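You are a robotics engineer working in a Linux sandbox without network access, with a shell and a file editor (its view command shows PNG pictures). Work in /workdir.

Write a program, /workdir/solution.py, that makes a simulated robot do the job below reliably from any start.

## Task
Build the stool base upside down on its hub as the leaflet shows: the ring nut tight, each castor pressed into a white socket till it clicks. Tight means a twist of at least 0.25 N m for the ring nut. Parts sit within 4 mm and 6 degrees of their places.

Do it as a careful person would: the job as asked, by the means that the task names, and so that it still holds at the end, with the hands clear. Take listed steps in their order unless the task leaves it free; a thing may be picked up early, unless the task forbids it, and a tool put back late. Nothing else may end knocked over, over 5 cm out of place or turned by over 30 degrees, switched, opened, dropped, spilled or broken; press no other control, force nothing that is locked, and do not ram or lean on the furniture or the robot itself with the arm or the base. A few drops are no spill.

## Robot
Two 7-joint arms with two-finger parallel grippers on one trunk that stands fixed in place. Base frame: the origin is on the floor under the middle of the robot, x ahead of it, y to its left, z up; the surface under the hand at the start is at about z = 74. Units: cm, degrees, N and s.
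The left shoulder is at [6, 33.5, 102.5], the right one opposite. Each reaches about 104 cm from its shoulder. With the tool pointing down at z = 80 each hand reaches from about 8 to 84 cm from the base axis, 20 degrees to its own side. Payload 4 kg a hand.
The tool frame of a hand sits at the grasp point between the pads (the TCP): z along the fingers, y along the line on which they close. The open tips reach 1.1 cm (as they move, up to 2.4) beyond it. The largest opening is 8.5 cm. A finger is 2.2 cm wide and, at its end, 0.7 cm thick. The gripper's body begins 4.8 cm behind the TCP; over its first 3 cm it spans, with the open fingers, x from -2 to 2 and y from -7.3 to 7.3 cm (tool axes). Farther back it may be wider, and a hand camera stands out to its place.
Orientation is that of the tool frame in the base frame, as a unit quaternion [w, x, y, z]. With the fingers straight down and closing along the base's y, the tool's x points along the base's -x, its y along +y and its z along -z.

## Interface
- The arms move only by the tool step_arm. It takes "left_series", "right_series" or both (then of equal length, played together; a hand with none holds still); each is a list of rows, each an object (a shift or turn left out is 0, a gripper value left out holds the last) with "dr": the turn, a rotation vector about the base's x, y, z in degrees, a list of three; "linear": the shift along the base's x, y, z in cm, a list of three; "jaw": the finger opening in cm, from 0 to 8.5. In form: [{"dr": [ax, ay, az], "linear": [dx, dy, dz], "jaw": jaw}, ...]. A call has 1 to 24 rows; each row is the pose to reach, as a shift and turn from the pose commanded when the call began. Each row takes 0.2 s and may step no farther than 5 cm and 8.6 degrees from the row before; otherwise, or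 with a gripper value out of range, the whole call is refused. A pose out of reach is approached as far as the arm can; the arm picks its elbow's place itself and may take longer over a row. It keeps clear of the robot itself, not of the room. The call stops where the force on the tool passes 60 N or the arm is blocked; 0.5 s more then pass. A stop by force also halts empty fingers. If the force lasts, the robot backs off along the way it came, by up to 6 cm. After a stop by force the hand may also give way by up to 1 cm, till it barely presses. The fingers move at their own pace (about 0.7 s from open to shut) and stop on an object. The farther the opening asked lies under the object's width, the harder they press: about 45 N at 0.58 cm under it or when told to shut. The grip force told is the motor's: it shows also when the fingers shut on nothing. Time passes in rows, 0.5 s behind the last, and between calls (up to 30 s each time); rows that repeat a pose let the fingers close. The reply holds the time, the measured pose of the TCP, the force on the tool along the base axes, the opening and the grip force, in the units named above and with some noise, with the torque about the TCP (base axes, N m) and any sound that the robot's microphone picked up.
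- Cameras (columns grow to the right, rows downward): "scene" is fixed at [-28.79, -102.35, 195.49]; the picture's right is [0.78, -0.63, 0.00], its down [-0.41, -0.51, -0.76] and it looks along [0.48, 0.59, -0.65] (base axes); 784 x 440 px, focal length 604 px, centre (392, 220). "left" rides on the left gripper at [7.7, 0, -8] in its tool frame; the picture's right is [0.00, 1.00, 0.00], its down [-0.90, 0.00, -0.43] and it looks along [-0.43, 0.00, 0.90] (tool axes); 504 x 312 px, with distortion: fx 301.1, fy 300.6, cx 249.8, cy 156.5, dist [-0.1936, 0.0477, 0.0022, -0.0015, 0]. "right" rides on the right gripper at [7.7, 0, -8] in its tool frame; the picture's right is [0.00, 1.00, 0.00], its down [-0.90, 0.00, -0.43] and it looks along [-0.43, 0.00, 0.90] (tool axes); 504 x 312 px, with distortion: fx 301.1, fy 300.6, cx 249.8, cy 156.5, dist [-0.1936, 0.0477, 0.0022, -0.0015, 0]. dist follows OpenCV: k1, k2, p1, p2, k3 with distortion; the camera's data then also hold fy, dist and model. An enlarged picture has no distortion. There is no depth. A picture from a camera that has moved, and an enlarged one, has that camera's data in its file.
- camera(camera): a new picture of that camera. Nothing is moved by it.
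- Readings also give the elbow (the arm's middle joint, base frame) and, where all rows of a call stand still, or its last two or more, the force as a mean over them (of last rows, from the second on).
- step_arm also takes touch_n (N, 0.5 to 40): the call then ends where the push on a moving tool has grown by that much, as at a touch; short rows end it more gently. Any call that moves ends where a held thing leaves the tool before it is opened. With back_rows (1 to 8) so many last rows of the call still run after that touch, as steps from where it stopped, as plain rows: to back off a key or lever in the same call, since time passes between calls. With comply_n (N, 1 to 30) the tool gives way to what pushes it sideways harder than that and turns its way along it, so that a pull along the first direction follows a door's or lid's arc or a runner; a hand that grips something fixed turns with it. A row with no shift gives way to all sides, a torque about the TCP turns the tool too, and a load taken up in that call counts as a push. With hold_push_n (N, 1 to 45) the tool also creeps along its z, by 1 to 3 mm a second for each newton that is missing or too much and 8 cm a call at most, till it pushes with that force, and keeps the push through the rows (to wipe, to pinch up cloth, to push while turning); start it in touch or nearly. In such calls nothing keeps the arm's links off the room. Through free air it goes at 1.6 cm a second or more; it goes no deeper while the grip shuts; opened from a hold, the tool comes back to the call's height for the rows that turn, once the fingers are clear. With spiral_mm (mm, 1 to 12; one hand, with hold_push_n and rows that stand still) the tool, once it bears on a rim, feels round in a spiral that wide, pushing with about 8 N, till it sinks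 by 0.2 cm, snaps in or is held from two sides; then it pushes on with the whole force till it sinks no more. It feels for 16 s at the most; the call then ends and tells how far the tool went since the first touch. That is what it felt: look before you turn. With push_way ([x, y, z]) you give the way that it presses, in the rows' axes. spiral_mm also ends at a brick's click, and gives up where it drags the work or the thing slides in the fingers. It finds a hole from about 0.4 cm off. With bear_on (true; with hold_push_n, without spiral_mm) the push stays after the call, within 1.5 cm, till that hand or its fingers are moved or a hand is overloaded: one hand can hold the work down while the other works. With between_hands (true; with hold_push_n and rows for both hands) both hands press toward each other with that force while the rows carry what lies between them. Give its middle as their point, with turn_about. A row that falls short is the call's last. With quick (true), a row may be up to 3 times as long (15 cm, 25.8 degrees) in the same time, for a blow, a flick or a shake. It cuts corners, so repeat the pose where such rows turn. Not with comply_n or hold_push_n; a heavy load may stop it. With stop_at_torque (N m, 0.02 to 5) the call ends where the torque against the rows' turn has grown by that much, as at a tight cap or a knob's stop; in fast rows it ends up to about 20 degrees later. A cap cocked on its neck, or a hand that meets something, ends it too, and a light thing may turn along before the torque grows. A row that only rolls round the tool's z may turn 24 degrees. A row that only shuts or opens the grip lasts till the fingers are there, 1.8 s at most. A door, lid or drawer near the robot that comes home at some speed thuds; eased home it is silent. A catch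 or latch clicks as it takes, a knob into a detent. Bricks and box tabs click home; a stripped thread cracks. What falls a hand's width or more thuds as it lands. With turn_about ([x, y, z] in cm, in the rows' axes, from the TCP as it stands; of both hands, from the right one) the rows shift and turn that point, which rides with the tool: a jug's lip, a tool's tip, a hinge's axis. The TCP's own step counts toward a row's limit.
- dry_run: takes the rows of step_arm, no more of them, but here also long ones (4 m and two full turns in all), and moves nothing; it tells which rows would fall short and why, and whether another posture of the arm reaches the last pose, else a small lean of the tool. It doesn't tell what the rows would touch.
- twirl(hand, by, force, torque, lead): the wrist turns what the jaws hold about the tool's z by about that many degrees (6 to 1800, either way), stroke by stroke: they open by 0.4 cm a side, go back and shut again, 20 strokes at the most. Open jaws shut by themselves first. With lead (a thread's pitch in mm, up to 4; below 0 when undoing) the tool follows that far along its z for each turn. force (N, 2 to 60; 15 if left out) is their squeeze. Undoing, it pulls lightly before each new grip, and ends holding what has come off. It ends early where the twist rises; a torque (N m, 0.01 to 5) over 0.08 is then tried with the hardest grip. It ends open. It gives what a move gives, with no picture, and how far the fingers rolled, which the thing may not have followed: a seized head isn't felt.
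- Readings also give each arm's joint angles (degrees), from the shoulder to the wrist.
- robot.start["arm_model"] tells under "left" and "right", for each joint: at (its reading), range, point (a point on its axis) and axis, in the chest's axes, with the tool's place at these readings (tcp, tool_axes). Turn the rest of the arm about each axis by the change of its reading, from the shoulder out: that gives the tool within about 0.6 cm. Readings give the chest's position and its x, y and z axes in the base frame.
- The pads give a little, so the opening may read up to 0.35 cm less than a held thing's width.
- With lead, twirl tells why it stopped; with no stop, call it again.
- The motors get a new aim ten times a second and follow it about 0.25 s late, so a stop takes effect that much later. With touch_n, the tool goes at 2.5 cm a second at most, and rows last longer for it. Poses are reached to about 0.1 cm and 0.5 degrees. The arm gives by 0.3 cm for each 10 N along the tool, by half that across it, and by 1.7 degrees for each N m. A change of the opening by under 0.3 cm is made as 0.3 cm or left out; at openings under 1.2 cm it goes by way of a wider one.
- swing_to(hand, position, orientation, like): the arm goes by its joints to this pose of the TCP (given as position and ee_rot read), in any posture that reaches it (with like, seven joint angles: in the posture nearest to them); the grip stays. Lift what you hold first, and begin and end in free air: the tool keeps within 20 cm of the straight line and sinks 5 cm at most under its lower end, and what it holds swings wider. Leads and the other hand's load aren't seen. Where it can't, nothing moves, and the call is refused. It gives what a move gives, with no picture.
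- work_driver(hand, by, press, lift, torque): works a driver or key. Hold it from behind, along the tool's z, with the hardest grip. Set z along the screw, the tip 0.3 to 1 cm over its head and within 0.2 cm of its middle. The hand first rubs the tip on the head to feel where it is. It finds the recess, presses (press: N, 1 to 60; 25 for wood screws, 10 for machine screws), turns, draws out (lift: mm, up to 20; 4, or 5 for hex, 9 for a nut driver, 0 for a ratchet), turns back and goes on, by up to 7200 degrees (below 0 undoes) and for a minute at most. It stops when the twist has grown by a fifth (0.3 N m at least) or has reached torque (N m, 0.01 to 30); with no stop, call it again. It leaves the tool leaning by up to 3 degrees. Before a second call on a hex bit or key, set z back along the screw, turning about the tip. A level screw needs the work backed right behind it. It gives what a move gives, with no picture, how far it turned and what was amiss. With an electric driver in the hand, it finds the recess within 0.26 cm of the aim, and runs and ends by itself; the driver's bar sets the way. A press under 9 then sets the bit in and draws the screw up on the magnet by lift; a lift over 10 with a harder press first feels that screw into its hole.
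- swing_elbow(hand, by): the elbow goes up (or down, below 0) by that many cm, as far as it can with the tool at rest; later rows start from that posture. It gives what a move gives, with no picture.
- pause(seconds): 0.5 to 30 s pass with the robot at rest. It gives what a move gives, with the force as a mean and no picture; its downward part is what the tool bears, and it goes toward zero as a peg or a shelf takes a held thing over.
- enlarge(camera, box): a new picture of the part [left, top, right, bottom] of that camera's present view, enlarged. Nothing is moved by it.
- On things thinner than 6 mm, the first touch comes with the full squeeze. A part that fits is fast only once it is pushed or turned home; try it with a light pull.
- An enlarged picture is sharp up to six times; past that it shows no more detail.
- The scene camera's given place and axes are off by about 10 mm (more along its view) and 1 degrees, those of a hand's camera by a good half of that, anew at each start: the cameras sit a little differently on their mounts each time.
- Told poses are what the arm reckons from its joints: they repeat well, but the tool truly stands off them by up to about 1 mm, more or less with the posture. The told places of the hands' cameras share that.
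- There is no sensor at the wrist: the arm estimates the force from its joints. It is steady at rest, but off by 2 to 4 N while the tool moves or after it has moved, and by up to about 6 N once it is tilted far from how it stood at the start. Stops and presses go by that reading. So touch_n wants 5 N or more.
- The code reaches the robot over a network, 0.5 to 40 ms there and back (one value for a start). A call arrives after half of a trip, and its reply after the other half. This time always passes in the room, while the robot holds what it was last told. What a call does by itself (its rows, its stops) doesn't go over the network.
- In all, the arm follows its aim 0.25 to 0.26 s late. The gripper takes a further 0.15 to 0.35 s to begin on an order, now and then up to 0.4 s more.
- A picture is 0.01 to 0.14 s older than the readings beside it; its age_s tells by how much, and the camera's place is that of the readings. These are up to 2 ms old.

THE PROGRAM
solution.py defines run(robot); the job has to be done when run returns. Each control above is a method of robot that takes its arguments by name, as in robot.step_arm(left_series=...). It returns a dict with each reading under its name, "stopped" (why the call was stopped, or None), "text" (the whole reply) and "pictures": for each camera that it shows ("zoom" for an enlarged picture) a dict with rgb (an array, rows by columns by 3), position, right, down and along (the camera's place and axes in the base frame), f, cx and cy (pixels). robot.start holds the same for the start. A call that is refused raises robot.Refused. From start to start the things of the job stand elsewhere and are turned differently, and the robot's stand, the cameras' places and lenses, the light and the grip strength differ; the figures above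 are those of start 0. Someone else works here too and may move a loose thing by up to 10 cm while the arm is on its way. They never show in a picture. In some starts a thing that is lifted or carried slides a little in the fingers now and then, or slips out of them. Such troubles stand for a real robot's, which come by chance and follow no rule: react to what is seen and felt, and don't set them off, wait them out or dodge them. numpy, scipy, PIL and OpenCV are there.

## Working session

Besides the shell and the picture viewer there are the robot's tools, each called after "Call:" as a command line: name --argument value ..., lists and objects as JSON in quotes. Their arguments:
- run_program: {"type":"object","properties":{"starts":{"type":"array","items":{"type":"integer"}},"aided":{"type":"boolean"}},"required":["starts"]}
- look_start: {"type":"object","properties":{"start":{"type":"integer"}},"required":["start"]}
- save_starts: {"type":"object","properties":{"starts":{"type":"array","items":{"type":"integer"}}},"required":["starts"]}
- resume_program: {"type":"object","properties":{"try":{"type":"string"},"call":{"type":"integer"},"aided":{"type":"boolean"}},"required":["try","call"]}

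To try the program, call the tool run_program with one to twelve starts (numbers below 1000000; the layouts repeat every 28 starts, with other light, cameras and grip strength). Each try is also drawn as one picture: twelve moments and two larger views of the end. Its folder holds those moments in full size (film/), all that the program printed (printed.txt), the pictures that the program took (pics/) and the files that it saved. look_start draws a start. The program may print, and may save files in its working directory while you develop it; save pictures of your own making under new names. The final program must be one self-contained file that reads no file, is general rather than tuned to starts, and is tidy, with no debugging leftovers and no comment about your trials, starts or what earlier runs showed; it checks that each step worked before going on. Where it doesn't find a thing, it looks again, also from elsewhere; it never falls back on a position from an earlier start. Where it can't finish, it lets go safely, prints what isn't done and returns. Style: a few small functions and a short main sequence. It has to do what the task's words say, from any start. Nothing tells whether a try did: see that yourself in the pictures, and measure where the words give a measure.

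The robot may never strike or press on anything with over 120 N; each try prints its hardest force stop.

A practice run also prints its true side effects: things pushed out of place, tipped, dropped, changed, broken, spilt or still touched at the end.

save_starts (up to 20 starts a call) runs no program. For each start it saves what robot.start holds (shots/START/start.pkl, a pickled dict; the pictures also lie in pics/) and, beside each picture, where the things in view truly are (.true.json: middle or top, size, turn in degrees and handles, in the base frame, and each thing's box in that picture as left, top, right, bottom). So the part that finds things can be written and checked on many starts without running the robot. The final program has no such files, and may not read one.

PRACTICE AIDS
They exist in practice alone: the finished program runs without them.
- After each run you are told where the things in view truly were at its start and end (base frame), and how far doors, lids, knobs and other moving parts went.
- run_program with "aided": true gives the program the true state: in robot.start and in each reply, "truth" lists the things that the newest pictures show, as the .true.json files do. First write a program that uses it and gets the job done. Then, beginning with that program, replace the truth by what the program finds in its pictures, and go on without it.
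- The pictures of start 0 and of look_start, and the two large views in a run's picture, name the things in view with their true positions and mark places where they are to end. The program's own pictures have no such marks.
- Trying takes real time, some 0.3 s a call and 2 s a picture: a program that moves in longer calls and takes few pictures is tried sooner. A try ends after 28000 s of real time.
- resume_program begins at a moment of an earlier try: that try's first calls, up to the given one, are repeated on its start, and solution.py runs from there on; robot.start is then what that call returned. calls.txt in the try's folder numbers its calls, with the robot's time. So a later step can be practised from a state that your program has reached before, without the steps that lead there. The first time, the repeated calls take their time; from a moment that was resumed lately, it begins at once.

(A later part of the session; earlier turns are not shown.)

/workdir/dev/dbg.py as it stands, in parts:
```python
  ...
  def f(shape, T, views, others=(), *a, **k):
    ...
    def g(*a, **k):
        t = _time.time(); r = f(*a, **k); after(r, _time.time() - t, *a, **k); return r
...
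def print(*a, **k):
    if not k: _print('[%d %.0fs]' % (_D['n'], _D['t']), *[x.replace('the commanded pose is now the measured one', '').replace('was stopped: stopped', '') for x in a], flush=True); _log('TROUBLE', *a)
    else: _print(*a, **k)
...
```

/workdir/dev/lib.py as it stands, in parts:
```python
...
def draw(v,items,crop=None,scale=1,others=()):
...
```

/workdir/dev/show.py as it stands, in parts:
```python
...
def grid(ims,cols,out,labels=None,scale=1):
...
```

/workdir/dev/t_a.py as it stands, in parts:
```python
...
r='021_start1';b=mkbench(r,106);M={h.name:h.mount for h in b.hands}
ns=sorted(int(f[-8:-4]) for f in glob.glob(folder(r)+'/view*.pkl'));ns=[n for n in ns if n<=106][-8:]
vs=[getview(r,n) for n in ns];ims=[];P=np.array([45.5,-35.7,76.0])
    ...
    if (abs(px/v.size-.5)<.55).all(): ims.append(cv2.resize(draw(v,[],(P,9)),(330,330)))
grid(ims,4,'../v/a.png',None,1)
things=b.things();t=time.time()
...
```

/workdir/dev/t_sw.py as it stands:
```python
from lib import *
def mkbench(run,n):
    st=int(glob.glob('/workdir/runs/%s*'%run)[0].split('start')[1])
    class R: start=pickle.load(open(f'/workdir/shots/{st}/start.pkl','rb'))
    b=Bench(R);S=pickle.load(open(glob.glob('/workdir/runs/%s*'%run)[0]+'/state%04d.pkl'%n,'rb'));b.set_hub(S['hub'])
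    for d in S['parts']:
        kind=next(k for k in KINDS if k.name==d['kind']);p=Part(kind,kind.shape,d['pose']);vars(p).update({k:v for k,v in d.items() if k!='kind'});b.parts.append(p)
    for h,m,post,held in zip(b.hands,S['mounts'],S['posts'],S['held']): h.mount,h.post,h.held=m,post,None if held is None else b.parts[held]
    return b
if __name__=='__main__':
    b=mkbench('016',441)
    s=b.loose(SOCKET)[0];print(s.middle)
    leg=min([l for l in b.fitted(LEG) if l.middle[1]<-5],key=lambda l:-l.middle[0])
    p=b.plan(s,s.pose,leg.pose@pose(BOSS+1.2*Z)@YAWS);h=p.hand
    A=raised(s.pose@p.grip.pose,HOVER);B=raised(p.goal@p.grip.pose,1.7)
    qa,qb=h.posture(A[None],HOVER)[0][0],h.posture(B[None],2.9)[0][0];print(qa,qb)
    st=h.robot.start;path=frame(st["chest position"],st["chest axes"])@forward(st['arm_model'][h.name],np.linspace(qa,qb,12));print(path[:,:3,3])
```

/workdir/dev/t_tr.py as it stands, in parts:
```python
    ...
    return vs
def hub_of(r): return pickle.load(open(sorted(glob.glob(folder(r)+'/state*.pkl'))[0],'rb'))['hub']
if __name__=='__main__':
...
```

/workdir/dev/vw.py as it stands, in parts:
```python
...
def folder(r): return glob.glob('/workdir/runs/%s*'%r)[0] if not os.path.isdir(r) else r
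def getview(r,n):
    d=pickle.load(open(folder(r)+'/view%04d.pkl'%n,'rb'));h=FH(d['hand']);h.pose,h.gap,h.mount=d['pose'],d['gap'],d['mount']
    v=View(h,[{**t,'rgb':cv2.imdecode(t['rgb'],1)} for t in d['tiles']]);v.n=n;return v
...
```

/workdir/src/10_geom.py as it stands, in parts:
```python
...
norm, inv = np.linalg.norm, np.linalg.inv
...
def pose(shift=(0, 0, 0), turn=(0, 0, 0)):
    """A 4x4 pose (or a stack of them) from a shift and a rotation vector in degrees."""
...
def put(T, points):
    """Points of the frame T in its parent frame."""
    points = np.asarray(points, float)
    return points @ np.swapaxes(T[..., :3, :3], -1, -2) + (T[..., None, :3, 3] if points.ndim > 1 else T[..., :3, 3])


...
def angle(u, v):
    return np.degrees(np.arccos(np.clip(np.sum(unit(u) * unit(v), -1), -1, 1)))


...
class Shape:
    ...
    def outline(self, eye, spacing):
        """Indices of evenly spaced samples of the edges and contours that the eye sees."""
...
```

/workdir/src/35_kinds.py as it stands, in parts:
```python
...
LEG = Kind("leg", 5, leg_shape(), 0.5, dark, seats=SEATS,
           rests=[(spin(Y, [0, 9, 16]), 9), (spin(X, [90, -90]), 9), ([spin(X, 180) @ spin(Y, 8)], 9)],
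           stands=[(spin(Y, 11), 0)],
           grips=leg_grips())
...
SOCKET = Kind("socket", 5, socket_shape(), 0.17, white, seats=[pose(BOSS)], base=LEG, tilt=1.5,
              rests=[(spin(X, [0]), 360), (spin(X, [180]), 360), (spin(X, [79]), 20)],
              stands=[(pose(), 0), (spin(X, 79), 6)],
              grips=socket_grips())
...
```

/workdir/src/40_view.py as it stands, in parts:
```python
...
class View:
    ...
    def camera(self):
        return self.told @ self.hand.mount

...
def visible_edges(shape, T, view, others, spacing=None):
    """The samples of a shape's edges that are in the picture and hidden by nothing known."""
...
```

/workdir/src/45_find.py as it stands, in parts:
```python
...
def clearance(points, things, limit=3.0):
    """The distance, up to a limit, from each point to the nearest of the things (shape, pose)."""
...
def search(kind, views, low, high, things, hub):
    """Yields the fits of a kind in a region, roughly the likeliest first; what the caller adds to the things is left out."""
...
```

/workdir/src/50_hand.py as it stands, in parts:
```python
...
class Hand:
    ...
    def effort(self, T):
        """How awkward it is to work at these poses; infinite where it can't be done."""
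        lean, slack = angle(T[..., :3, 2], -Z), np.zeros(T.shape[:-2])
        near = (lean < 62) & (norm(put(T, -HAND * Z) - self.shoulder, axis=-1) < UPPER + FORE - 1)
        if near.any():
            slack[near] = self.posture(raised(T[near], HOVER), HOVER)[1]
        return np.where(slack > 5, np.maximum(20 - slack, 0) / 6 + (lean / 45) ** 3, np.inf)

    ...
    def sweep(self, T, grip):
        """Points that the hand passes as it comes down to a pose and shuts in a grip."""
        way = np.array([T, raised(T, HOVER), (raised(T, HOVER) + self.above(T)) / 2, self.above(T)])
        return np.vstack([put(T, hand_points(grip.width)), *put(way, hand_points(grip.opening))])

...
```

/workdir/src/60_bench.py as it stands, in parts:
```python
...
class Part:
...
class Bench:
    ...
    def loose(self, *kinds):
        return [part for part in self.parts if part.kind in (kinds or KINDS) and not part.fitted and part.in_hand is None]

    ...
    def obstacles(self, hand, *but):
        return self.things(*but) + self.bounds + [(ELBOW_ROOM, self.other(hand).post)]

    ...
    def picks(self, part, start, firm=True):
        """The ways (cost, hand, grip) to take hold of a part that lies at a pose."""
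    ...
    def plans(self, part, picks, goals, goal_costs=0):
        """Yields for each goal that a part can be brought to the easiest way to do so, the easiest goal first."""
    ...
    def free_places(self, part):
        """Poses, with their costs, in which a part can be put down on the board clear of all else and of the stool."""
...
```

Call:
run_program --starts '[1,3,4,5,8,9,10,11]' --aided true

```text
start 1: the program ran to its end; ended at 1315 s after 968 calls; force stops 0; side effects: none; picture: runs/024_start1/film.png
truly, at the start (base frame, cm): stool leg middle [50.2, 44.8, 77.8], turned 90.0 degrees; white socket middle [78.6, -13.6, 76.1], turned -70.0 degrees; stool leg middle [56.3, 44.8, 77.8], turned 90.0 degrees; white socket middle [71.6, -15.7, 76.1], turned 69.0 degrees; stool leg middle [62.4, 44.8, 77.8], turned 90.0 degrees; white socket middle [83.1, -13.5, 76.1], turned -175.0 degrees; stool leg middle [84.5, 25.9, 76.8], turned -90.0 degrees; white socket middle [77.7, -37.4, 75.2], turned 62.0 degrees; stool leg middle [78.1, 47.1, 76.8], turned 30.0 degrees; white socket middle [76.5, -32.4, 76.1], turned 171.0 degrees; clamp plate middle [53.0, -14.5, 75.4], turned -8.0 degrees; stool castor middle [45.5, -35.7, 76.0], turned 44.0 degrees; stool castor middle [60.1, -25.9, 76.9], turned -13.0 degrees; stool castor middle [62.3, -2.9, 76.9], turned -70.0 degrees; stool castor middle [68.7, -22.5, 76.9], turned -94.0 degrees; stool castor middle [65.1, -37.0, 76.0], turned -124.0 degrees
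truly, at the end (base frame, cm): stool leg middle [58.2, 19.1, 78.4], turned 143.0 degrees; stool leg middle [57.8, 5.3, 78.4], turned -145.0 degrees; white socket middle [86.6, 11.7, 80.5], turned 107.0 degrees; stool leg middle [71.4, 23.1, 78.4], turned 71.0 degrees; stool leg middle [71.0, 0.8, 78.4], turned -73.0 degrees; white socket middle [52.0, 1.2, 80.5], turned -102.0 degrees; stool leg middle [79.4, 11.8, 78.4], turned -1.0 degrees; white socket middle [73.2, -6.1, 80.5], turned -150.0 degrees; clamp plate middle [67.5, 12.1, 79.4], turned 137.0 degrees; stool castor middle [72.3, -7.0, 83.1], turned -131.0 degrees; stool castor middle [50.9, 1.6, 83.1], turned 156.0 degrees; stool castor middle [85.7, 10.8, 83.1], turned -135.0 degrees; stool castor middle [52.9, 22.3, 83.1], turned -65.0 degrees; stool castor middle [73.1, 28.9, 83.1], turned -122.0 degrees; ring nut middle [67.5, 12.0, 80.9], turned 80.0 degrees
[101 197s 309] survey [67.49 11.99 79.01] r[0. 0. 0.] [1, 1, 5, 5, 5] drift [ 0.03 -0.01 -0.01] [-0.04 -0.04 -0.04]
[959 1304s] The stool base is built.
[963 1315s 2531] end [1, 1, 5, 5, 5] aside cc presses 5

start 3: the program ran to its end; ended at 1812 s after 1217 calls; force stops 0; side effects: none; picture: runs/024_start3/film.png
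truly, at the start (base frame, cm): stool leg middle [50.2, 34.8, 77.8], turned 90.0 degrees; white socket middle [67.7, -22.4, 76.1], turned -1.0 degrees; stool leg middle [56.3, 34.8, 77.8], turned 90.0 degrees; white socket middle [73.2, -22.2, 76.1], turned 102.0 degrees; stool leg middle [62.4, 34.8, 77.8], turned 90.0 degrees; white socket middle [68.7, -27.1, 76.1], turned -97.0 degrees; stool leg middle [81.0, 14.3, 76.8], turned -135.0 degrees; white socket middle [79.5, -41.6, 76.1], turned -6.0 degrees; stool leg middle [73.8, 35.4, 77.8], turned 76.0 degrees; white socket middle [63.6, -15.9, 76.1], turned -63.0 degrees; clamp plate middle [54.5, -22.8, 75.4], turned -90.0 degrees; stool castor middle [61.4, -9.5, 76.9], turned -12.0 degrees; stool castor middle [56.3, -32.0, 77.8], turned -63.0 degrees; stool castor middle [67.2, -46.5, 76.0], turned -171.0 degrees; stool castor middle [81.2, -33.2, 76.9], turned 58.0 degrees; stool castor middle [64.8, -35.5, 76.9], turned -29.0 degrees
truly, at the end (base frame, cm): stool leg middle [58.1, 9.1, 78.4], turned 142.0 degrees; white socket middle [73.8, 20.0, 80.5], turned 117.0 degrees; stool leg middle [57.9, -4.8, 78.4], turned -145.0 degrees; white socket middle [52.0, -8.9, 80.5], turned -26.0 degrees; stool leg middle [71.4, 13.2, 78.4], turned 71.0 degrees; white socket middle [73.2, -16.2, 80.5], turned -39.0 degrees; stool leg middle [71.1, -9.3, 78.4], turned -73.0 degrees; white socket middle [52.4, 13.5, 80.5], turned 59.0 degrees; stool leg middle [79.4, 1.8, 78.4], turned -1.0 degrees; white socket middle [86.6, 1.7, 80.5], turned -2.0 degrees; clamp plate middle [67.6, 2.0, 79.4], turned -168.0 degrees; stool castor middle [72.9, -17.3, 83.1], turned -102.0 degrees; stool castor middle [87.6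, 2.3, 83.1], turned 29.0 degrees; stool castor middle [73.4, 18.8, 83.1], turned -108.0 degrees; stool castor middle [51.3, 13.9, 83.1], turned 157.0 degrees; stool castor middle [51.6, -7.8, 83.1], turned 110.0 degrees
[102 218s 317] survey [67.53  2.01 79.01] r[0.  0.  0.1] [1, 1, 5, 5, 5] drift [-0.04 -0.14 -0.  ] [0.14 0.12 0.09]
[307 434s] fit_leg: no leg could be picked up
[349 523s 801] look_for leg [67.53  2.01 79.01]
[422 677s 991] look_for leg [ 84.23 -12.47  82.19]
[422 677s] fit_leg: no leg could be picked up
[442 711s 1034] look_for leg [67.53  2.01 79.01]
[491 790s 1133] look_for leg [52.59 20.5  78.61]
[1210 1802s] The stool base is built.
[1213 1812s 3171] end [1, 1, 5, 5, 5] aside ccc presses 5

start 4: the program ran to its end; ended at 2437 s after 1538 calls; force stops 0; side effects: none; picture: runs/024_start4/film.png
truly, at the start (base frame, cm): stool leg middle [47.7, 30.6, 77.4], turned 66.0 degrees; white socket middle [78.2, -33.4, 76.1], turned -119.0 degrees; stool leg middle [56.3, 29.8, 77.8], turned 90.0 degrees; white socket middle [76.5, -25.5, 76.1], turned 34.0 degrees; stool leg middle [63.6, 24.1, 76.8], turned -103.0 degrees; white socket middle [84.2, -27.4, 76.1], turned -139.0 degrees; stool leg middle [84.7, 21.2, 76.8], turned 72.0 degrees; white socket middle [77.8, -44.5, 76.1], turned -10.0 degrees; stool leg middle [74.6, 29.8, 77.8], turned 90.0 degrees; white socket middle [83.0, -46.1, 76.1], turned -156.0 degrees; clamp plate middle [54.5, -27.8, 75.4], turned -90.0 degrees; stool castor middle [51.8, -52.4, 77.2], turned -170.0 degrees; stool castor middle [46.4, -51.5, 76.0], turned 48.0 degrees; stool castor middle [66.3, -51.0, 76.1], turned -122.0 degrees; stool castor middle [58.8, -38.2, 78.4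], turned 0.0 degrees; stool castor middle [45.9, -37.8, 76.0], turned -111.0 degrees
truly, at the end (base frame, cm): stool leg middle [71.0, -14.2, 78.4], turned -73.0 degrees; white socket middle [86.5, -3.2, 80.5], turned -155.0 degrees; stool leg middle [58.1, 4.2, 78.4], turned 143.0 degrees; white socket middle [52.3, 8.6, 80.5], turned 156.0 degrees; stool leg middle [71.4, 8.2, 78.4], turned 71.0 degrees; stool leg middle [79.3, -3.2, 78.4], turned -1.0 degrees; white socket middle [73.1, -21.0, 80.5], turned 18.0 degrees; stool leg middle [57.9, -9.7, 78.4], turned -145.0 degrees; white socket middle [52.1, -13.8, 80.5], turned -67.0 degrees; clamp plate middle [67.6, -2.9, 79.4], turned -38.0 degrees; stool castor middle [51.6, -12.7, 83.1], turned 111.0 degrees; stool castor middle [72.8, -22.2, 83.1], turned -102.0 degrees; stool castor middle [72.8, 14.3, 83.1], turned -141.0 degrees; stool castor middle [87.7, -2.9, 83.1], turned 15.0 degrees; stool castor middle [53.1, 7.6, 83.1], turned -52.0 degrees; ring nut middle [67.5, -2.9, 80.9], turned 111.0 degrees
[103 222s 325] survey [67.48 -3.05 79.  ] r[ 0.   0.  -0.1] [1, 1, 5, 5, 5] drift [ 0.09 -0.09  0.01] [-0.05  0.16  0.04]
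[256 372s] fit_leg: no leg could be picked up
[298 462s 706] look_for leg [67.48 -3.05 79.  ]
[298 462s] fit_leg: no leg could be picked up
[318 508s 767] look_for leg [67.48 -3.05 79.  ]
[351 575s 852] look_for leg [83.03  8.09 78.77]
[402 630s] fit_leg: no leg could be picked up
[444 720s 1048] look_for leg [67.48 -3.05 79.  ]
[444 720s] fit_leg: no leg could be picked up
[542 912s 1287] look_for leg [67.48 -3.05 79.  ]
[542 912s] fit_leg: no leg could be picked up
[601 1026s 1427] look_for leg [67.48 -3.05 79.  ]
[706 1213s 1666] look_for leg [ 50.07 -21.18  78.63]
[706 1213s] fit_leg: no leg could be picked up
[823 1456s 1980] look_for leg [67.48 -3.05 79.  ]
[1320 2123s] fit_castor: the right hand  in row 3 (right hand): the held thing left the tool; 
[1344 2158s 3387] look_for castor [ 59.03 -23.14  83.45]
[1470 2340s] fit_castor: the right hand  in row 1 (right hand): the held thing left the tool; 
[1494 2378s 3786] look_for castor [ 51.59 -52.64  84.96]
[1532 2427s] The stool base is built.
[1536 2437s 3901] end [1, 1, 5, 5, 5] aside c presses 5

start 5: the program ran to its end; ended at 1910 s after 1140 calls; force stops 0; side effects: none; picture: runs/024_start5/film.png
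truly, at the start (base frame, cm): stool leg middle [49.3, 20.6, 76.8], turned 94.0 degrees; white socket middle [73.2, -28.5, 76.1], turned -90.0 degrees; stool leg middle [56.3, 29.8, 77.8], turned 90.0 degrees; white socket middle [78.0, -34.7, 76.1], turned -123.0 degrees; stool leg middle [62.4, 29.8, 77.8], turned 90.0 degrees; white socket middle [83.8, -40.2, 76.1], turned 150.0 degrees; stool leg middle [82.2, 6.7, 76.8], turned -47.0 degrees; white socket middle [82.7, -53.1, 75.2], turned 135.0 degrees; stool leg middle [73.9, 26.3, 76.8], turned 147.0 degrees; white socket middle [75.6, -50.5, 74.9], turned 8.0 degrees; clamp plate middle [51.5, -26.1, 75.4], turned 90.0 degrees; stool castor middle [60.8, -52.8, 76.0], turned 26.0 degrees; stool castor middle [63.2, -16.1, 76.9], turned 49.0 degrees; stool castor middle [70.3, -43.7, 76.9], turned 101.0 degrees; stool castor middle [61.2, -37.9, 76.9], turned 94.0 degrees; stool castor middle [54.4, -50.9, 76.1], turned -85.0 degrees
truly, at the end (base frame, cm): stool leg middle [70.9, -14.2, 78.4], turned -73.0 degrees; white socket middle [73.1, -21.0, 80.5], turned -100.0 degrees; stool leg middle [58.1, 4.2, 78.4], turned 143.0 degrees; white socket middle [73.8, 15.0, 80.5], turned -159.0 degrees; stool leg middle [57.9, -9.7, 78.4], turned -145.0 degrees; white socket middle [52.0, -13.8, 80.5], turned -123.0 degrees; stool leg middle [79.3, -3.1, 78.4], turned -1.0 degrees; white socket middle [86.5, -3.2, 80.5], turned 135.0 degrees; stool leg middle [71.4, 8.2, 78.4], turned 71.0 degrees; white socket middle [75.6, -50.5, 74.9], turned 8.0 degrees; clamp plate middle [67.5, -2.9, 79.4], turned 104.0 degrees; stool castor middle [60.8, -52.8, 76.0], turned 26.0 degrees; stool castor middle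 [63.2, -16.1, 76.9], turned 49.0 degrees; stool castor middle [70.3, -43.7, 76.9], turned 101.0 degrees; stool castor middle [61.2, -37.9, 76.9], turned 94.0 degrees; stool castor middle [54.4, -50.9, 76.1], turned -85.0 degrees
[102 217s 316] survey [67.53 -2.89 79.1 ] r[ 0.  0. -0.] [1, 1, 5, 5, 5] drift [ 0.03 -0.11  0.04] [0.09 0.11 0.02]
[251 368s] fit_leg: no leg could be picked up
[387 611s 913] look_for leg [67.53 -2.89 79.1 ]
[387 611s] fit_leg: no leg could be picked up
[482 814s 1162] look_for leg [67.53 -2.89 79.1 ]
[863 1320s 2153] look_for socket [ 75.36 -50.35  75.52]
[863 1320s] fit_socket: no socket could be picked up
[883 1363s 2209] look_for socket [67.53 -2.89 79.1 ]
[883 1363s] fit_socket: no socket could be picked up
[903 1406s 2266] look_for socket [67.53 -2.89 79.1 ]
[903 1406s] fit_socket: no socket could be picked up
[923 1447s 2318] look_for socket [67.53 -2.89 79.1 ]
[923 1447s] fit_socket: no socket could be picked up
[943 1489s 2373] look_for socket [67.53 -2.89 79.1 ]
[943 1489s] fit_socket: no socket could be picked up
[981 1574s 2484] look_for socket [67.53 -2.89 79.1 ]
[981 1574s] fit_socket: no socket could be picked up
[1019 1658s 2593] look_for socket [67.53 -2.89 79.1 ]
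[1019 1658s] fit_socket: no socket could be picked up
[1039 1699s 2647] look_for socket [67.53 -2.89 79.1 ]
[1039 1699s] fit_socket: no socket could be picked up
[1115 1852s 2847] look_for socket [67.53 -2.89 79.1 ]
[1115 1852s] fit_socket: no socket could be picked up
[1135 1894s 2899] look_for socket [67.53 -2.89 79.1 ]
[1135 1894s] fit_socket: no socket could be picked up
[1135 1894s] Gave up, as fit_socket failed time and again. Not fitted: 1 x socket, 5 x castor.
[1138 1910s 2916] end [1, 1, 5, 0, 4] aside  presses None

start 8: the program ran to its end; ended at 1820 s after 1238 calls; force stops 0; side effects: none; picture: runs/024_start8/film.png
truly, at the start (base frame, cm): stool leg middle [50.2, 44.8, 77.8], turned 90.0 degrees; white socket middle [77.3, -16.5, 76.1], turned -93.0 degrees; stool leg middle [56.3, 44.8, 77.8], turned 90.0 degrees; white socket middle [82.6, -18.9, 76.1], turned -139.0 degrees; stool leg middle [62.4, 44.8, 77.8], turned 90.0 degrees; white socket middle [71.5, -18.1, 76.1], turned 161.0 degrees; stool leg middle [68.5, 44.8, 77.8], turned 90.0 degrees; white socket middle [77.5, -38.4, 75.2], turned 120.0 degrees; stool leg middle [76.3, 46.2, 77.9], turned 115.0 degrees; white socket middle [67.6, -38.1, 75.2], turned -120.0 degrees; clamp plate middle [54.5, -12.8, 75.4], turned -90.0 degrees; stool castor middle [64.9, -6.9, 76.9], turned -71.0 degrees; stool castor middle [45.1, -22.3, 76.1], turned 164.0 degrees; stool castor middle [56.9, -34.9, 76.0], turned -35.0 degrees; stool castor middle [75.3, -11.6, 76.9], turned 74.0 degrees; stool castor middle [66.9, -28.0, 76.9], turned -3.0 degrees
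truly, at the end (base frame, cm): stool leg middle [71.4, 23.2, 78.4], turned 71.0 degrees; stool leg middle [58.0, 5.3, 78.4], turned -145.0 degrees; white socket middle [52.1, 1.1, 80.5], turned 0.0 degrees; stool leg middle [58.1, 19.1, 78.4], turned 143.0 degrees; white socket middle [86.5, 11.7, 80.5], turned -137.0 degrees; stool leg middle [71.0, 0.9, 78.4], turned -73.0 degrees; white socket middle [52.4, 23.5, 80.5], turned 179.0 degrees; stool leg middle [79.3, 11.9, 78.4], turned -2.0 degrees; white socket middle [73.2, -6.0, 80.5], turned -163.0 degrees; clamp plate middle [67.6, 12.1, 79.4], turned -166.0 degrees; stool castor middle [85.3, 11.4, 83.1], turned -166.0 degrees; stool castor middle [51.7, 22.5, 83.1], turned -127.0 degrees; stool castor middle [71.9, -6.1, 83.1], turned -177.0 degrees; stool castor middle [50.9, 1.3, 83.1], turned 171.0 degrees; stool castor middle [73.4, 28.9, 83.1], turned -109.0 degrees; ring nut middle [67.5, 12.0, 80.9], turned 22.0 degrees
[101 194s 269] survey [67.44 11.97 78.96] r[ 0.   0.  -0.1] [1, 1, 5, 5, 5] drift [ 0.04 -0.06 -0.05] [-0.06  0.01 -0.04]
[217 352s 524] look_for leg [56.25 44.77 77.88]
[367 499s] fit_leg: no leg could be picked up
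[447 664s 1001] look_for leg [67.44 11.97 78.96]
[447 664s] fit_leg: no leg could be picked up
[467 703s 1046] look_for leg [67.44 11.97 78.96]
[498 742s 1095] look_for leg [52.29 30.34 78.31]
[1228 1809s] The stool base is built.
[1232 1820s 3208] end [1, 1, 5, 5, 5] aside ccccc presses 5

start 9: the program ran to its end; ended at 1430 s after 1057 calls; force stops 0; side effects: none; picture: runs/024_start9/film.png
truly, at the start (base frame, cm): stool leg middle [50.2, 44.8, 77.8], turned 90.0 degrees; white socket middle [73.2, -13.5, 76.1], turned -90.0 degrees; stool leg middle [56.3, 44.8, 77.8], turned 90.0 degrees; white socket middle [78.3, -13.9, 76.1], turned -153.0 degrees; stool leg middle [62.4, 44.8, 77.8], turned 90.0 degrees; white socket middle [69.5, -24.9, 76.1], turned -169.0 degrees; stool leg middle [67.3, 39.4, 76.8], turned 92.0 degrees; white socket middle [61.8, -37.5, 75.2], turned 12.0 degrees; stool leg middle [81.9, 43.8, 77.3], turned 128.0 degrees; white socket middle [66.4, -38.0, 75.2], turned -100.0 degrees; clamp plate middle [50.4, -10.3, 75.4], turned -124.0 degrees; stool castor middle [63.3, -6.7, 76.9], turned 75.0 degrees; stool castor middle [57.3, 1.1, 76.9], turned 58.0 degrees; stool castor middle [52.0, -26.3, 78.2], turned 84.0 degrees; stool castor middle [80.3, -24.7, 76.9], turned 121.0 degrees; stool castor middle [77.9, -36.7, 76.0], turned 97.0 degrees
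truly, at the end (base frame, cm): stool leg middle [71.4, 23.1, 78.4], turned 71.0 degrees; white socket middle [73.8, 29.9, 80.5], turned 70.0 degrees; stool leg middle [58.2, 19.1, 78.4], turned 143.0 degrees; white socket middle [86.6, 11.7, 80.5], turned -113.0 degrees; stool leg middle [70.9, 0.7, 78.4], turned -73.0 degrees; white socket middle [52.4, 23.5, 80.5], turned -48.0 degrees; stool leg middle [57.9, 5.3, 78.4], turned -145.0 degrees; stool leg middle [79.3, 11.8, 78.4], turned -1.0 degrees; white socket middle [52.0, 1.1, 80.5], turned 179.0 degrees; clamp plate middle [67.5, 12.0, 79.4], turned -36.0 degrees; stool castor middle [52.9, 22.4, 83.1], turned -66.0 degrees; stool castor middle [85.7, 10.8, 83.1], turned -134.0 degrees; stool castor middle [52.1, 0.0, 83.1], turned -83.0 degrees; stool castor middle [73.0, 29.0, 83.1], turned -127.0 degrees; stool castor middle [72.8, -7.3, 83.1], turned -101.0 degrees; ring nut middle [67.5, 12.0, 80.9], turned -35.0 degrees
[101 183s 246] survey [67.46 12.   79.06] r[0.  0.  0.2] [1, 1, 5, 5, 5] drift [-0.03 -0.07 -0.01] [ 0.06 -0.02  0.03]
[1047 1418s] The stool base is built.
[1051 1430s 2724] end [1, 1, 5, 5, 5] aside ccccc presses 5

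start 10: the program ran to its end; ended at 1416 s after 1012 calls; force stops 0; side effects: none; picture: runs/024_start10/film.png
truly, at the start (base frame, cm): stool leg middle [50.2, 44.8, 77.8], turned 90.0 degrees; white socket middle [77.2, -18.7, 76.1], turned -50.0 degrees; stool leg middle [56.3, 44.8, 77.8], turned 90.0 degrees; white socket middle [74.4, -12.7, 76.1], turned -61.0 degrees; stool leg middle [62.4, 44.8, 77.8], turned 90.0 degrees; white socket middle [84.4, -23.9, 76.1], turned 161.0 degrees; stool leg middle [68.5, 44.8, 77.8], turned 90.0 degrees; white socket middle [61.1, -2.2, 76.1], turned -133.0 degrees; stool leg middle [79.5, 38.4, 76.8], turned 88.0 degrees; white socket middle [70.6, -32.3, 76.1], turned -117.0 degrees; clamp plate middle [54.5, -12.8, 75.4], turned -90.0 degrees; stool castor middle [56.0, -35.2, 76.0], turned -146.0 degrees; stool castor middle [63.5, -40.4, 76.0], turned 125.0 degrees; stool castor middle [79.9, -36.5, 76.0], turned -77.0 degrees; stool castor middle [58.8, -23.2, 78.4], turned 0.0 degrees; stool castor middle [47.0, -25.1, 76.5], turned 160.0 degrees
truly, at the end (base frame, cm): stool leg middle [57.8, 5.2, 78.4], turned -145.0 degrees; white socket middle [73.1, -6.0, 80.5], turned 1.0 degrees; stool leg middle [70.9, 0.8, 78.4], turned -73.0 degrees; white socket middle [73.7, 29.9, 80.5], turned -60.0 degrees; stool leg middle [58.1, 19.1, 78.4], turned 143.0 degrees; white socket middle [52.4, 23.5, 80.5], turned -115.0 degrees; stool leg middle [71.3, 23.1, 78.4], turned 71.0 degrees; white socket middle [86.5, 11.7, 80.5], turned -82.0 degrees; stool leg middle [79.3, 11.8, 78.4], turned -1.0 degrees; white socket middle [51.9, 1.1, 80.5], turned 95.0 degrees; clamp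 plate middle [67.4, 12.0, 79.4], turned 179.0 degrees; stool castor middle [71.9, -5.8, 83.1], turned 169.0 degrees; stool castor middle [85.3, 11.4, 83.1], turned -165.0 degrees; stool castor middle [52.9, 22.4, 83.1], turned -66.0 degrees; stool castor middle [74.6, 30.7, 83.1], turned 45.0 degrees; stool castor middle [51.0, 1.9, 83.1], turned 140.0 degrees
[101 196s 300] survey [67.44 12.03 79.07] r[0.  0.  0.2] [1, 1, 5, 5, 5] drift [-0.   -0.03 -0.02] [ 0.07 -0.01  0.05]
[179 291s 444] look_for leg [50.14 44.74 77.97]
[1005 1405s] The stool base is built.
[1008 1416s 2664] end [1, 1, 5, 5, 5] aside ccc presses 5

start 11: the program ran to its end; ended at 1254 s after 962 calls; force stops 0; side effects: none; picture: runs/024_start11/film.png
truly, at the start (base frame, cm): stool leg middle [48.4, 19.6, 76.6], turned -108.0 degrees; white socket middle [75.1, -26.1, 76.1], turned -139.0 degrees; stool leg middle [56.3, 29.8, 77.8], turned 90.0 degrees; white socket middle [79.1, -35.8, 76.1], turned -57.0 degrees; stool leg middle [62.4, 29.8, 77.8], turned 90.0 degrees; white socket middle [83.2, -31.0, 76.1], turned 23.0 degrees; stool leg middle [68.5, 29.8, 77.8], turned 90.0 degrees; white socket middle [75.8, -47.0, 76.1], turned -152.0 degrees; stool leg middle [85.0, 28.8, 76.6], turned -25.0 degrees; white socket middle [63.6, -51.4, 75.2], turned -21.0 degrees; clamp plate middle [52.1, -24.5, 75.4], turned -132.0 degrees; stool castor middle [55.0, -53.9, 76.0], turned 116.0 degrees; stool castor middle [47.5, -48.8, 76.3], turned -89.0 degrees; stool castor middle [76.8, -53.7, 76.0], turned -178.0 degrees; stool castor middle [58.8, -38.2, 78.4], turned 0.0 degrees; stool castor middle [63.5, -21.7, 76.9], turned -71.0 degrees
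truly, at the end (base frame, cm): stool leg middle [70.9, -14.2, 78.4], turned -73.0 degrees; white socket middle [52.5, 8.5, 80.5], turned -120.0 degrees; stool leg middle [79.3, -3.2, 78.4], turned 0.0 degrees; white socket middle [73.8, 14.9, 80.5], turned -7.0 degrees; stool leg middle [57.9, -9.6, 78.4], turned -145.0 degrees; white socket middle [52.0, -13.7, 80.5], turned 101.0 degrees; stool leg middle [58.2, 4.1, 78.4], turned 143.0 degrees; white socket middle [86.5, -3.2, 80.5], turned -94.0 degrees; stool leg middle [71.4, 8.1, 78.4], turned 71.0 degrees; white socket middle [73.1, -21.0, 80.5], turned 75.0 degrees; clamp plate middle [67.5, -3.0, 79.4], turned -130.0 degrees; stool castor middle [53.0, 7.3, 83.1], turned -66.0 degrees; stool castor middle [51.5, -14.9, 83.1], turned -114.0 degrees; stool castor middle [73.4, 13.8, 83.1], turned -108.0 degrees; stool castor middle [87.7, -2.9, 83.1], turned 15.0 degrees; stool castor middle [72.3, -20.1, 83.1], turned 125.0 degrees
[102 217s 318] survey [67.42 -3.03 79.03] r[ 0.   0.  -0.4] [1, 1, 5, 5, 5] drift [ 0.21 -0.    0.07] [-0.06  0.04  0.1 ]
[955 1248s] The stool base is built.
[958 1254s 2425] end [1, 1, 5, 5, 5] aside l presses 5
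```

```bash
cd /workdir
for s in 3 8; do echo == $s; grep -n -E "FETCH|plan |aside|spot leg|TROUBLE|inspect leg|look_for" runs/024_start$s/log.txt | grep -v -E "castor|socket|plate|nut" | cut -c1-230 | sed -n 1,75p | tail -48; done
```

```text
== 3
37:[97 185s 263] spot leg 21s [(array([62.45, 34.79, 77.81]), 0), (array([81.08, 14.28, 76.91]), 11), (array([ 91.8 , -12.43,  75.85]), 165), (array([50.22, 34.76, 77.8 ]), 0), (array([56.32, 34.77, 77.81]), 0)]
43:[102 218s 317] FETCH leg
46:[111 236s 344]   track inspect leg [109] sup 0.93 moved [-0.01  0.1  -0.01] [-0.3 -0.4  0. ]
70:[151 271s 410]   track inspect leg [146, 151] sup 0.85 moved [ 0.14 -0.01 -0.1 ] [-0.5  0.  -0.4]
71:[151 271s 410] FETCH leg
75:[161 284s 428]   track inspect leg [159] sup 0.97 moved [-0.02  0.1  -0.05] [-0.4 -0.6 -0.1]
99:[201 323s 503]   track inspect leg [196, 201] sup 0.83 moved [ 0.07  0.02 -0.05] [-0.4 -0.2  0. ]
100:[201 323s 503] FETCH leg
104:[211 340s 524]   track inspect leg [209] sup 0.96 moved [-0.04  0.08 -0.  ] [-0.5  0.2  0. ]
130:[253 374s 596]   track inspect leg [248, 253] sup 0.93 moved [ 0.05  0.02 -0.15] [-0.3 -0.2 -0.1]
131:[253 374s 596] FETCH leg
136:[267 398s 625]   track inspect leg [262] sup 0.97 moved [-0.22 -0.01 -0.05] [-0.5 -0.2  0.3]
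160:[307 434s 690]   track inspect leg [302, 307] sup 0.93 moved [-0.02  0.01 -0.07] [0.3 0.3 0. ]
161:[307 434s 690] FETCH leg
162:[307 434s 691] aside leg False [ 91.8  -12.43  75.85]
163:[307 434s 691] TROUBLE fit_leg: no leg could be picked up
173:[329 483s 752] spot leg 6s []
176:[329 483s 752] FETCH leg
185:[349 523s 801] spot leg 4s [(array([ 84.23, -12.47,  82.19]), 70)]
191:[362 545s 827]   track inspect leg [357] sup 0.23 moved [-0.49  0.05 -0.11] [ 2.8  2.  -4.2]
205:[383 589s 884] spot leg 7s []
223:[403 631s 937] spot leg 6s []
232:[422 677s 991] spot leg 5s [(array([86.58, -7.82, 80.29]), 43)]
235:[422 677s 992] aside leg False [86.58 -7.82 80.29]
236:[422 677s 992] TROUBLE fit_leg: no leg could be picked up
237:[424 686s 1000] FETCH leg
244:[442 711s 1034] spot leg 3s [(array([52.59, 20.5 , 78.61]), 1)]
249:[454 722s 1048]   track inspect leg [449] sup 0.38 moved [-0.01  0.07 -0.03] [-1.3  0.   0.6]
256:[473 753s 1091] spot leg 8s []
264:[491 790s 1133] spot leg 3s [(array([73.85, 35.4 , 77.76]), 1)]
269:[500 803s 1148]   track inspect leg [498] sup 0.94 moved [-0.09 -0.03  0.1 ] [-0.7 -1.6 -0.3]
293:[540 838s 1206]   track inspect leg [535, 540] sup 0.87 moved [-0.02 -0.01 -0.05] [-0.4  0.2 -0.1]
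893:[1210 1802s 3161] TROUBLE The stool base is built.
== 8
37:[96 162s 214] spot leg 7s [(array([62.33, 44.78, 77.86]), 0), (array([50.16, 44.78, 77.89]), 0), (array([56.25, 44.77, 77.88]), 0), (array([91.43, 25.39, 76.07]), 161), (array([76.24, 46.14, 77.99]), 0)]
71:[134 240s 360] FETCH leg
77:[146 272s 397]   track inspect leg [144] sup 0.95 moved [ 0.02  0.04 -0.06] [-0.3  0.6  0. ]
103:[188 306s 464]   track inspect leg [183, 188] sup 0.88 moved [ 0.06  0.04 -0.12] [ 0.3 -0.1 -0.1]
104:[188 306s 464] FETCH leg
108:[198 317s 480]   track inspect leg [196] sup 0.15 moved [-0.07  0.03  0.  ] [-0.2  1.2 -6.4]
113:[217 352s 523]   track inspect leg [205, 211, 217] sup 0.84 moved [-0.02 -0.02  0.05] [0.1 0.4 0.1]
116:[217 352s 524] spot leg 1s [(array([62.31, 44.77, 77.91]), 0), (array([91.43, 25.39, 76.07]), 161), (array([76.24, 46.14, 77.99]), 0), (array([51.04, 41.12, 76.91]), 11)]
121:[226 365s 541]   track inspect leg [224] sup 0.93 moved [ 0.07  0.06 -0.08] [-0.2 -0.4 -0.1]
145:[266 398s 606]   track inspect leg [261, 266] sup 0.83 moved [ 0.17 -0.05 -0.03] [-0.3  0.1 -0.2]
146:[266 398s 606] FETCH leg
150:[276 411s 623]   track inspect leg [274] sup 0.92 moved [ 0.02  0.05 -0.11] [-0.3 -0.3 -0.1]
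174:[316 450s 703]   track inspect leg [311, 316] sup 0.84 moved [ 0.04  0.01 -0.06] [-0.2 -0.3 -0. ]
175:[316 450s 703] FETCH leg
179:[326 461s 717]   track inspect leg [324] sup 0.81 moved [ 0.06 -0.01 -0.05] [ 0.  -0.2 -0.1]
204:[367 499s 787]   track inspect leg [362, 367] sup 0.86 moved [-0.09 -0.03 -0.07] [-0.2  0.2 -0. ]
205:[367 499s 787] FETCH leg
206:[367 499s 787] aside leg False [91.43 25.39 76.07]
207:[367 499s 787] TROUBLE fit_leg: no leg could be picked up
215:[388 540s 845] spot leg 11s []
218:[389 550s 853] FETCH leg
224:[407 580s 896] spot leg 8s []
235:[428 625s 952] spot leg 7s []
244:[447 664s 1001] spot leg 6s [(array([74.2 ,  2.71, 82.86]), 162)]
247:[447 664s 1001] aside leg False [74.2   2.71 82.86]
248:[447 664s 1001] TROUBLE fit_leg: no leg could be picked up
249:[449 673s 1009] FETCH leg
255:[467 703s 1046] spot leg 3s [(array([52.29, 30.34, 78.31]), 2)]
260:[479 713s 1060]   track inspect leg [474] sup 0.23 moved [-0.   -0.11  0.02] [ 0.8  0.9 -0.2]
268:[498 742s 1095] spot leg 2s [(array([68.39, 44.71, 77.92]), 0)]
273:[507 754s 1110]   track inspect leg [505] sup 0.97 moved [ 0.09  0.04 -0.14] [ 0.3 -0.5  0.1]
297:[547 792s 1187]   track inspect leg [542, 547] sup 0.84 moved [ 0.01  0.07 -0.09] [0.1 0.3 0.1]
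876:[1228 1809s 3196] TROUBLE The stool base is built.
```

```bash
cd /workdir; grep -E "FETCH|plan |aside|spot socket|TROUBLE|inspect socket|look_for" runs/024_start5/log.txt | awk -F'[][ ]' '$2>800 && $2<930' | cut -c1-200 | head -50
```

```text
[834 1273s 2093]   track inspect socket [832, 834] sup 0.91 moved [-0.    0.02 -0.04] [ 0.1  0.  -0. ]
[834 1273s 2093] FETCH socket
[844 1282s 2106]   track inspect socket [842] sup 0.27 moved [ 0.09  0.09 -0.04] [ 0.5 -0.1  0.5]
[863 1320s 2153] spot socket 1s [(array([ 75.5 , -50.41,  75.15]), 79)]
[863 1320s 2155] aside socket False [ 75.5  -50.41  75.15]
[863 1320s 2155] TROUBLE fit_socket: no socket could be picked up
[865 1328s 2162] FETCH socket
[883 1363s 2209] spot socket 4s [(array([65.13, -5.94, 78.94]), 70)]
[883 1363s 2210] aside socket False [65.13 -5.94 78.94]
[883 1363s 2210] TROUBLE fit_socket: no socket could be picked up
[885 1373s 2219] FETCH socket
[903 1406s 2266] spot socket 3s [(array([63.79, -4.15, 78.96]), 79)]
[903 1406s 2267] aside socket False [63.79 -4.15 78.96]
[903 1406s 2267] TROUBLE fit_socket: no socket could be picked up
[905 1414s 2273] FETCH socket
[923 1447s 2318] spot socket 4s [(array([63.55, -3.25, 78.99]), 72)]
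[923 1447s 2319] aside socket False [63.55 -3.25 78.99]
[923 1447s 2319] TROUBLE fit_socket: no socket could be picked up
[925 1456s 2327] FETCH socket
```

```bash
cd /workdir/dev; cat > t_c.py <<'EOF'
from t_tr import *
from t_sw import mkbench
def views_upto(r,n,k):
    ns=sorted(int(f[-8:-4]) for f in glob.glob(folder(r)+'/view*.pkl'));return [getview(r,m) for m in [m for m in ns if m<=n][-k:]]
def first_state(r,n): return min(m for m in (int(f[-8:-4]) for f in glob.glob(folder(r)+'/state*.pkl')) if m>=n)
if __name__=='__main__':
  ims=[];labs=[]
  for s,n,k,kind,P in ((3,97,8,LEG,(91.8,-12.43,75.85)),(3,349,3,LEG,(84.23,-12.47,82.19)),(3,442,3,LEG,(52.59,20.5,78.61)),(8,447,3,LEG,(74.2,2.71,82.86)),(8,467,3,LEG,(52.29,30.34,78.31)),(5,883,3,SOCKET,(65.13,-5.94,78.94))):
    r='024_start%d'%s;b=mkbench(r,first_state(r,n if k==8 else n-30));vs=views_upto(r,n,k);P=np.array(P)
    for v in vs: v.hand.mount=b.hands[v.hand.name=='right'].mount
    b.parts=[p for p in b.parts if p.kind is not kind or norm(p.middle-P)>2 and (p.fitted or k==8)]
    things=b.things()
    for T,sup in islice(search(kind,vs,P-(5,5,0),P+(5,5,0)+(0,0,3 if k==3 else 0),things,b.hub),1):
        E=[len(visible_edges(kind.shape,T,v,things)) for v in vs];F=[len(kind.shape.outline(put(inv(T),v.camera[:3,3]),max(3*norm(put(T,kind.shape.middle)-v.camera[:3,3])/v.f,kind.shape.radius/45))) for v in vs]
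        print(s,n,put(T,kind.shape.middle),'%.2f'%sup,E,F)
        for i in np.argsort(E)[::-1][:3]:
            ims.append(cv2.resize(draw(vs[i],[(kind.shape,T)],(P,kind.shape.radius*1.3+1),2,things),(250,250),interpolation=cv2.INTER_AREA));labs.append('%d %d %.2f'%(s,n,sup))
  grid(ims,6,'../v/a.png',labs,1)
EOF
python3 t_c.py
```

```text
3 97 [ 91.78 -11.55  75.82] 0.47 [159, 179, 49, 66, 13, 0, 0, 111] [181, 235, 208, 250, 122, 189, 128, 194]
3 349 [ 89.19 -13.16  77.6 ] 0.52 [181, 201, 117] [223, 254, 300]
3 442 [52.58 20.27 77.98] 0.55 [132, 176, 156] [336, 200, 269]
8 447 [75.46  2.3  82.41] 0.54 [199, 156, 91] [241, 268, 321]
8 467 [50.2  31.94 77.2 ] 0.49 [0, 189, 49] [432, 255, 258]
5 883 [64.05 -0.78 79.55] 0.41 [59, 72, 45] [79, 93, 86]
```

View /workdir/v/a.png

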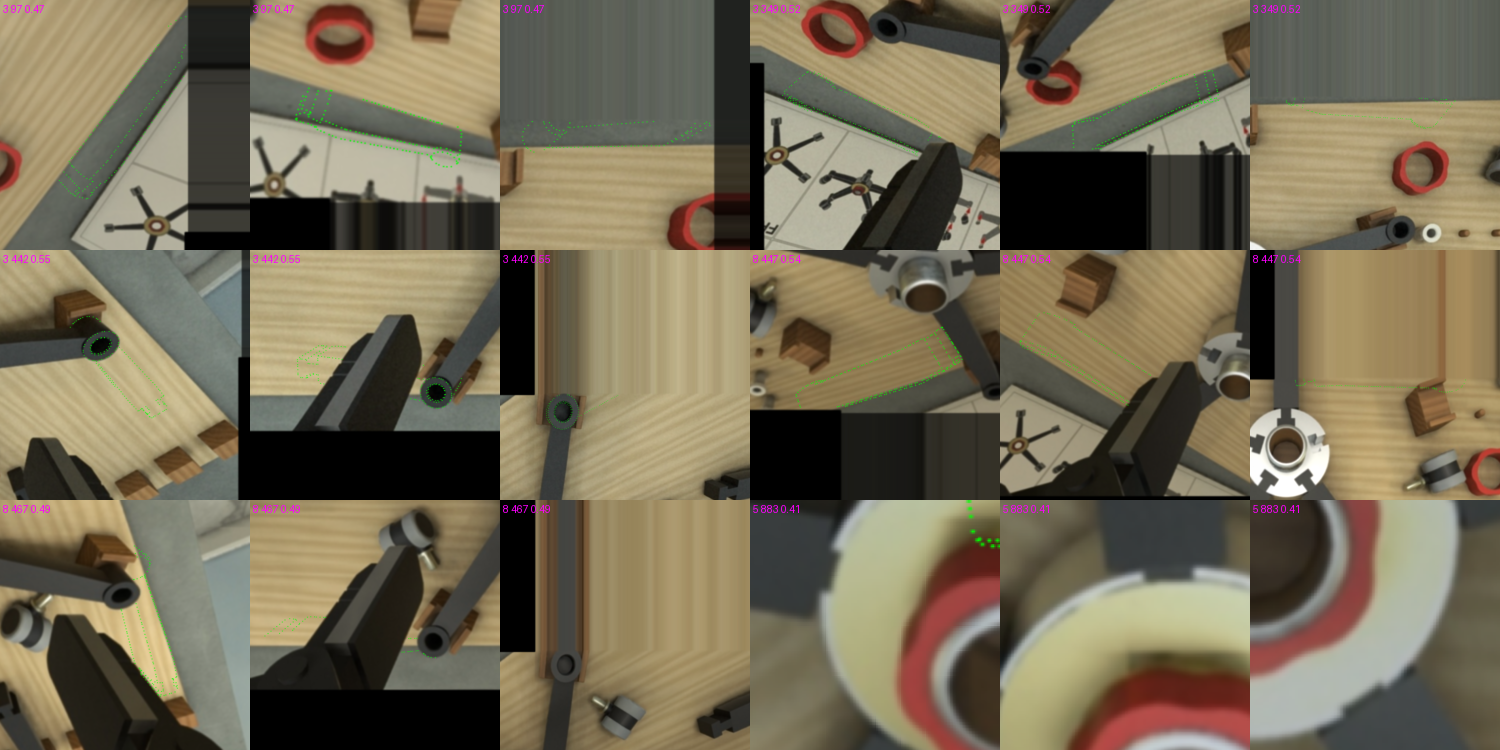

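```bash
cd /workdir/dev; cat > t_j.py <<'EOF'
from t_c import *
r='024_start5';b=mkbench(r,834);vs=views_upto(r,863,3);P=np.array((75.5,-50.4,75.1))
print(b.hub[:3,3],[(p.kind.name,p.middle,int(angle(p.pose[:3,2],Z))) for p in b.loose()])
b.parts.remove(b.loose(SOCKET)[0]);things=b.things()
for T,sup in islice(search(SOCKET,vs,P-(5,5,0),P+(5,5,3),things,b.hub),1):
    part=Part(SOCKET,SOCKET.shape,T);b.parts.append(part);print(part.middle,sup,T[:3,2],put(T,SOCKET.shape.corners)[:,2].min())
    G=SOCKET.grips;poses=T@np.array([g.pose for g in G])
    for h in b.hands:
        c=h.effort(poses)+8*poses[:,2,1]**2+[g.cost for g in G]
        for i in np.argsort(c)[:14]:
            if c[i]<np.inf:
                pts=h.sweep(poses[i],G[i]);gaps=[clearance(pts,[t]).min() for t in b.obstacles(h,part)];print(h.name,'%.1f'%c[i],G[i].width,int(angle(G[i].pose[:3,2],-Z)),int(angle(poses[i][:3,2],-Z)),'%.2f'%poses[i][2,1],'%.2f'%min(gaps),np.argmin(gaps),len(gaps))
    Pk=b.picks(part,T,False);print(len(Pk));F=b.free_places(part);print(len(F[0]));print([round(q.cost,1) for q in islice(b.plans(part,Pk,*F),5)])
    grid([cv2.resize(draw(v,[(SOCKET.shape,T)],(P,6),2,things),(350,350),interpolation=cv2.INTER_AREA) for v in vs],3,'../v/a.png',None,1)
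EOF
python3 t_j.py
```

```text
[67.53 -2.89 79.1 ] [('castor', array([ 63.89, -14.95,  77.06]), 59), ('castor', array([ 61.9 , -52.2 ,  76.14]), 96), ('castor', array([ 54.45, -52.05,  76.15]), 132), ('castor', array([ 69.88, -42.35,  77.03]), 97), ('castor', array([ 61.18, -36.41,  77.04]), 99), ('socket', array([ 75.36, -50.35,  75.52]), 60)]
[ 75.51 -50.41  75.14] 0.7949790794979079 [-0.   -0.98  0.19] 74.16956279783831
right 3.9 2.3 95 15 0.02 0.62 0 46
right 3.9 2.3 95 15 -0.02 0.61 0 46
right 4.1 2.3 80 20 -0.35 0.09 0 46
right 4.1 2.3 80 20 0.35 0.07 0 46
right 4.1 2.3 65 24 -0.35 -0.06 0 46
right 4.1 2.3 65 24 0.35 -0.06 0 46
right 4.2 2.3 109 30 -0.02 0.43 0 46
right 4.2 2.3 109 30 0.02 0.48 0 46
right 4.2 2.3 95 26 -0.35 -0.10 0 46
right 4.2 2.3 95 26 0.35 -0.10 0 46
right 4.3 2.3 45 38 0.35 -0.41 0 46
right 4.3 2.3 45 38 -0.35 -0.61 43 46
right 4.6 2.3 110 37 -0.35 -0.27 0 46
right 4.6 2.3 109 37 0.35 -0.28 0 46
11
120
[np.float64(17.5), np.float64(17.5), np.float64(17.5), np.float64(17.5), np.float64(17.5)]
```

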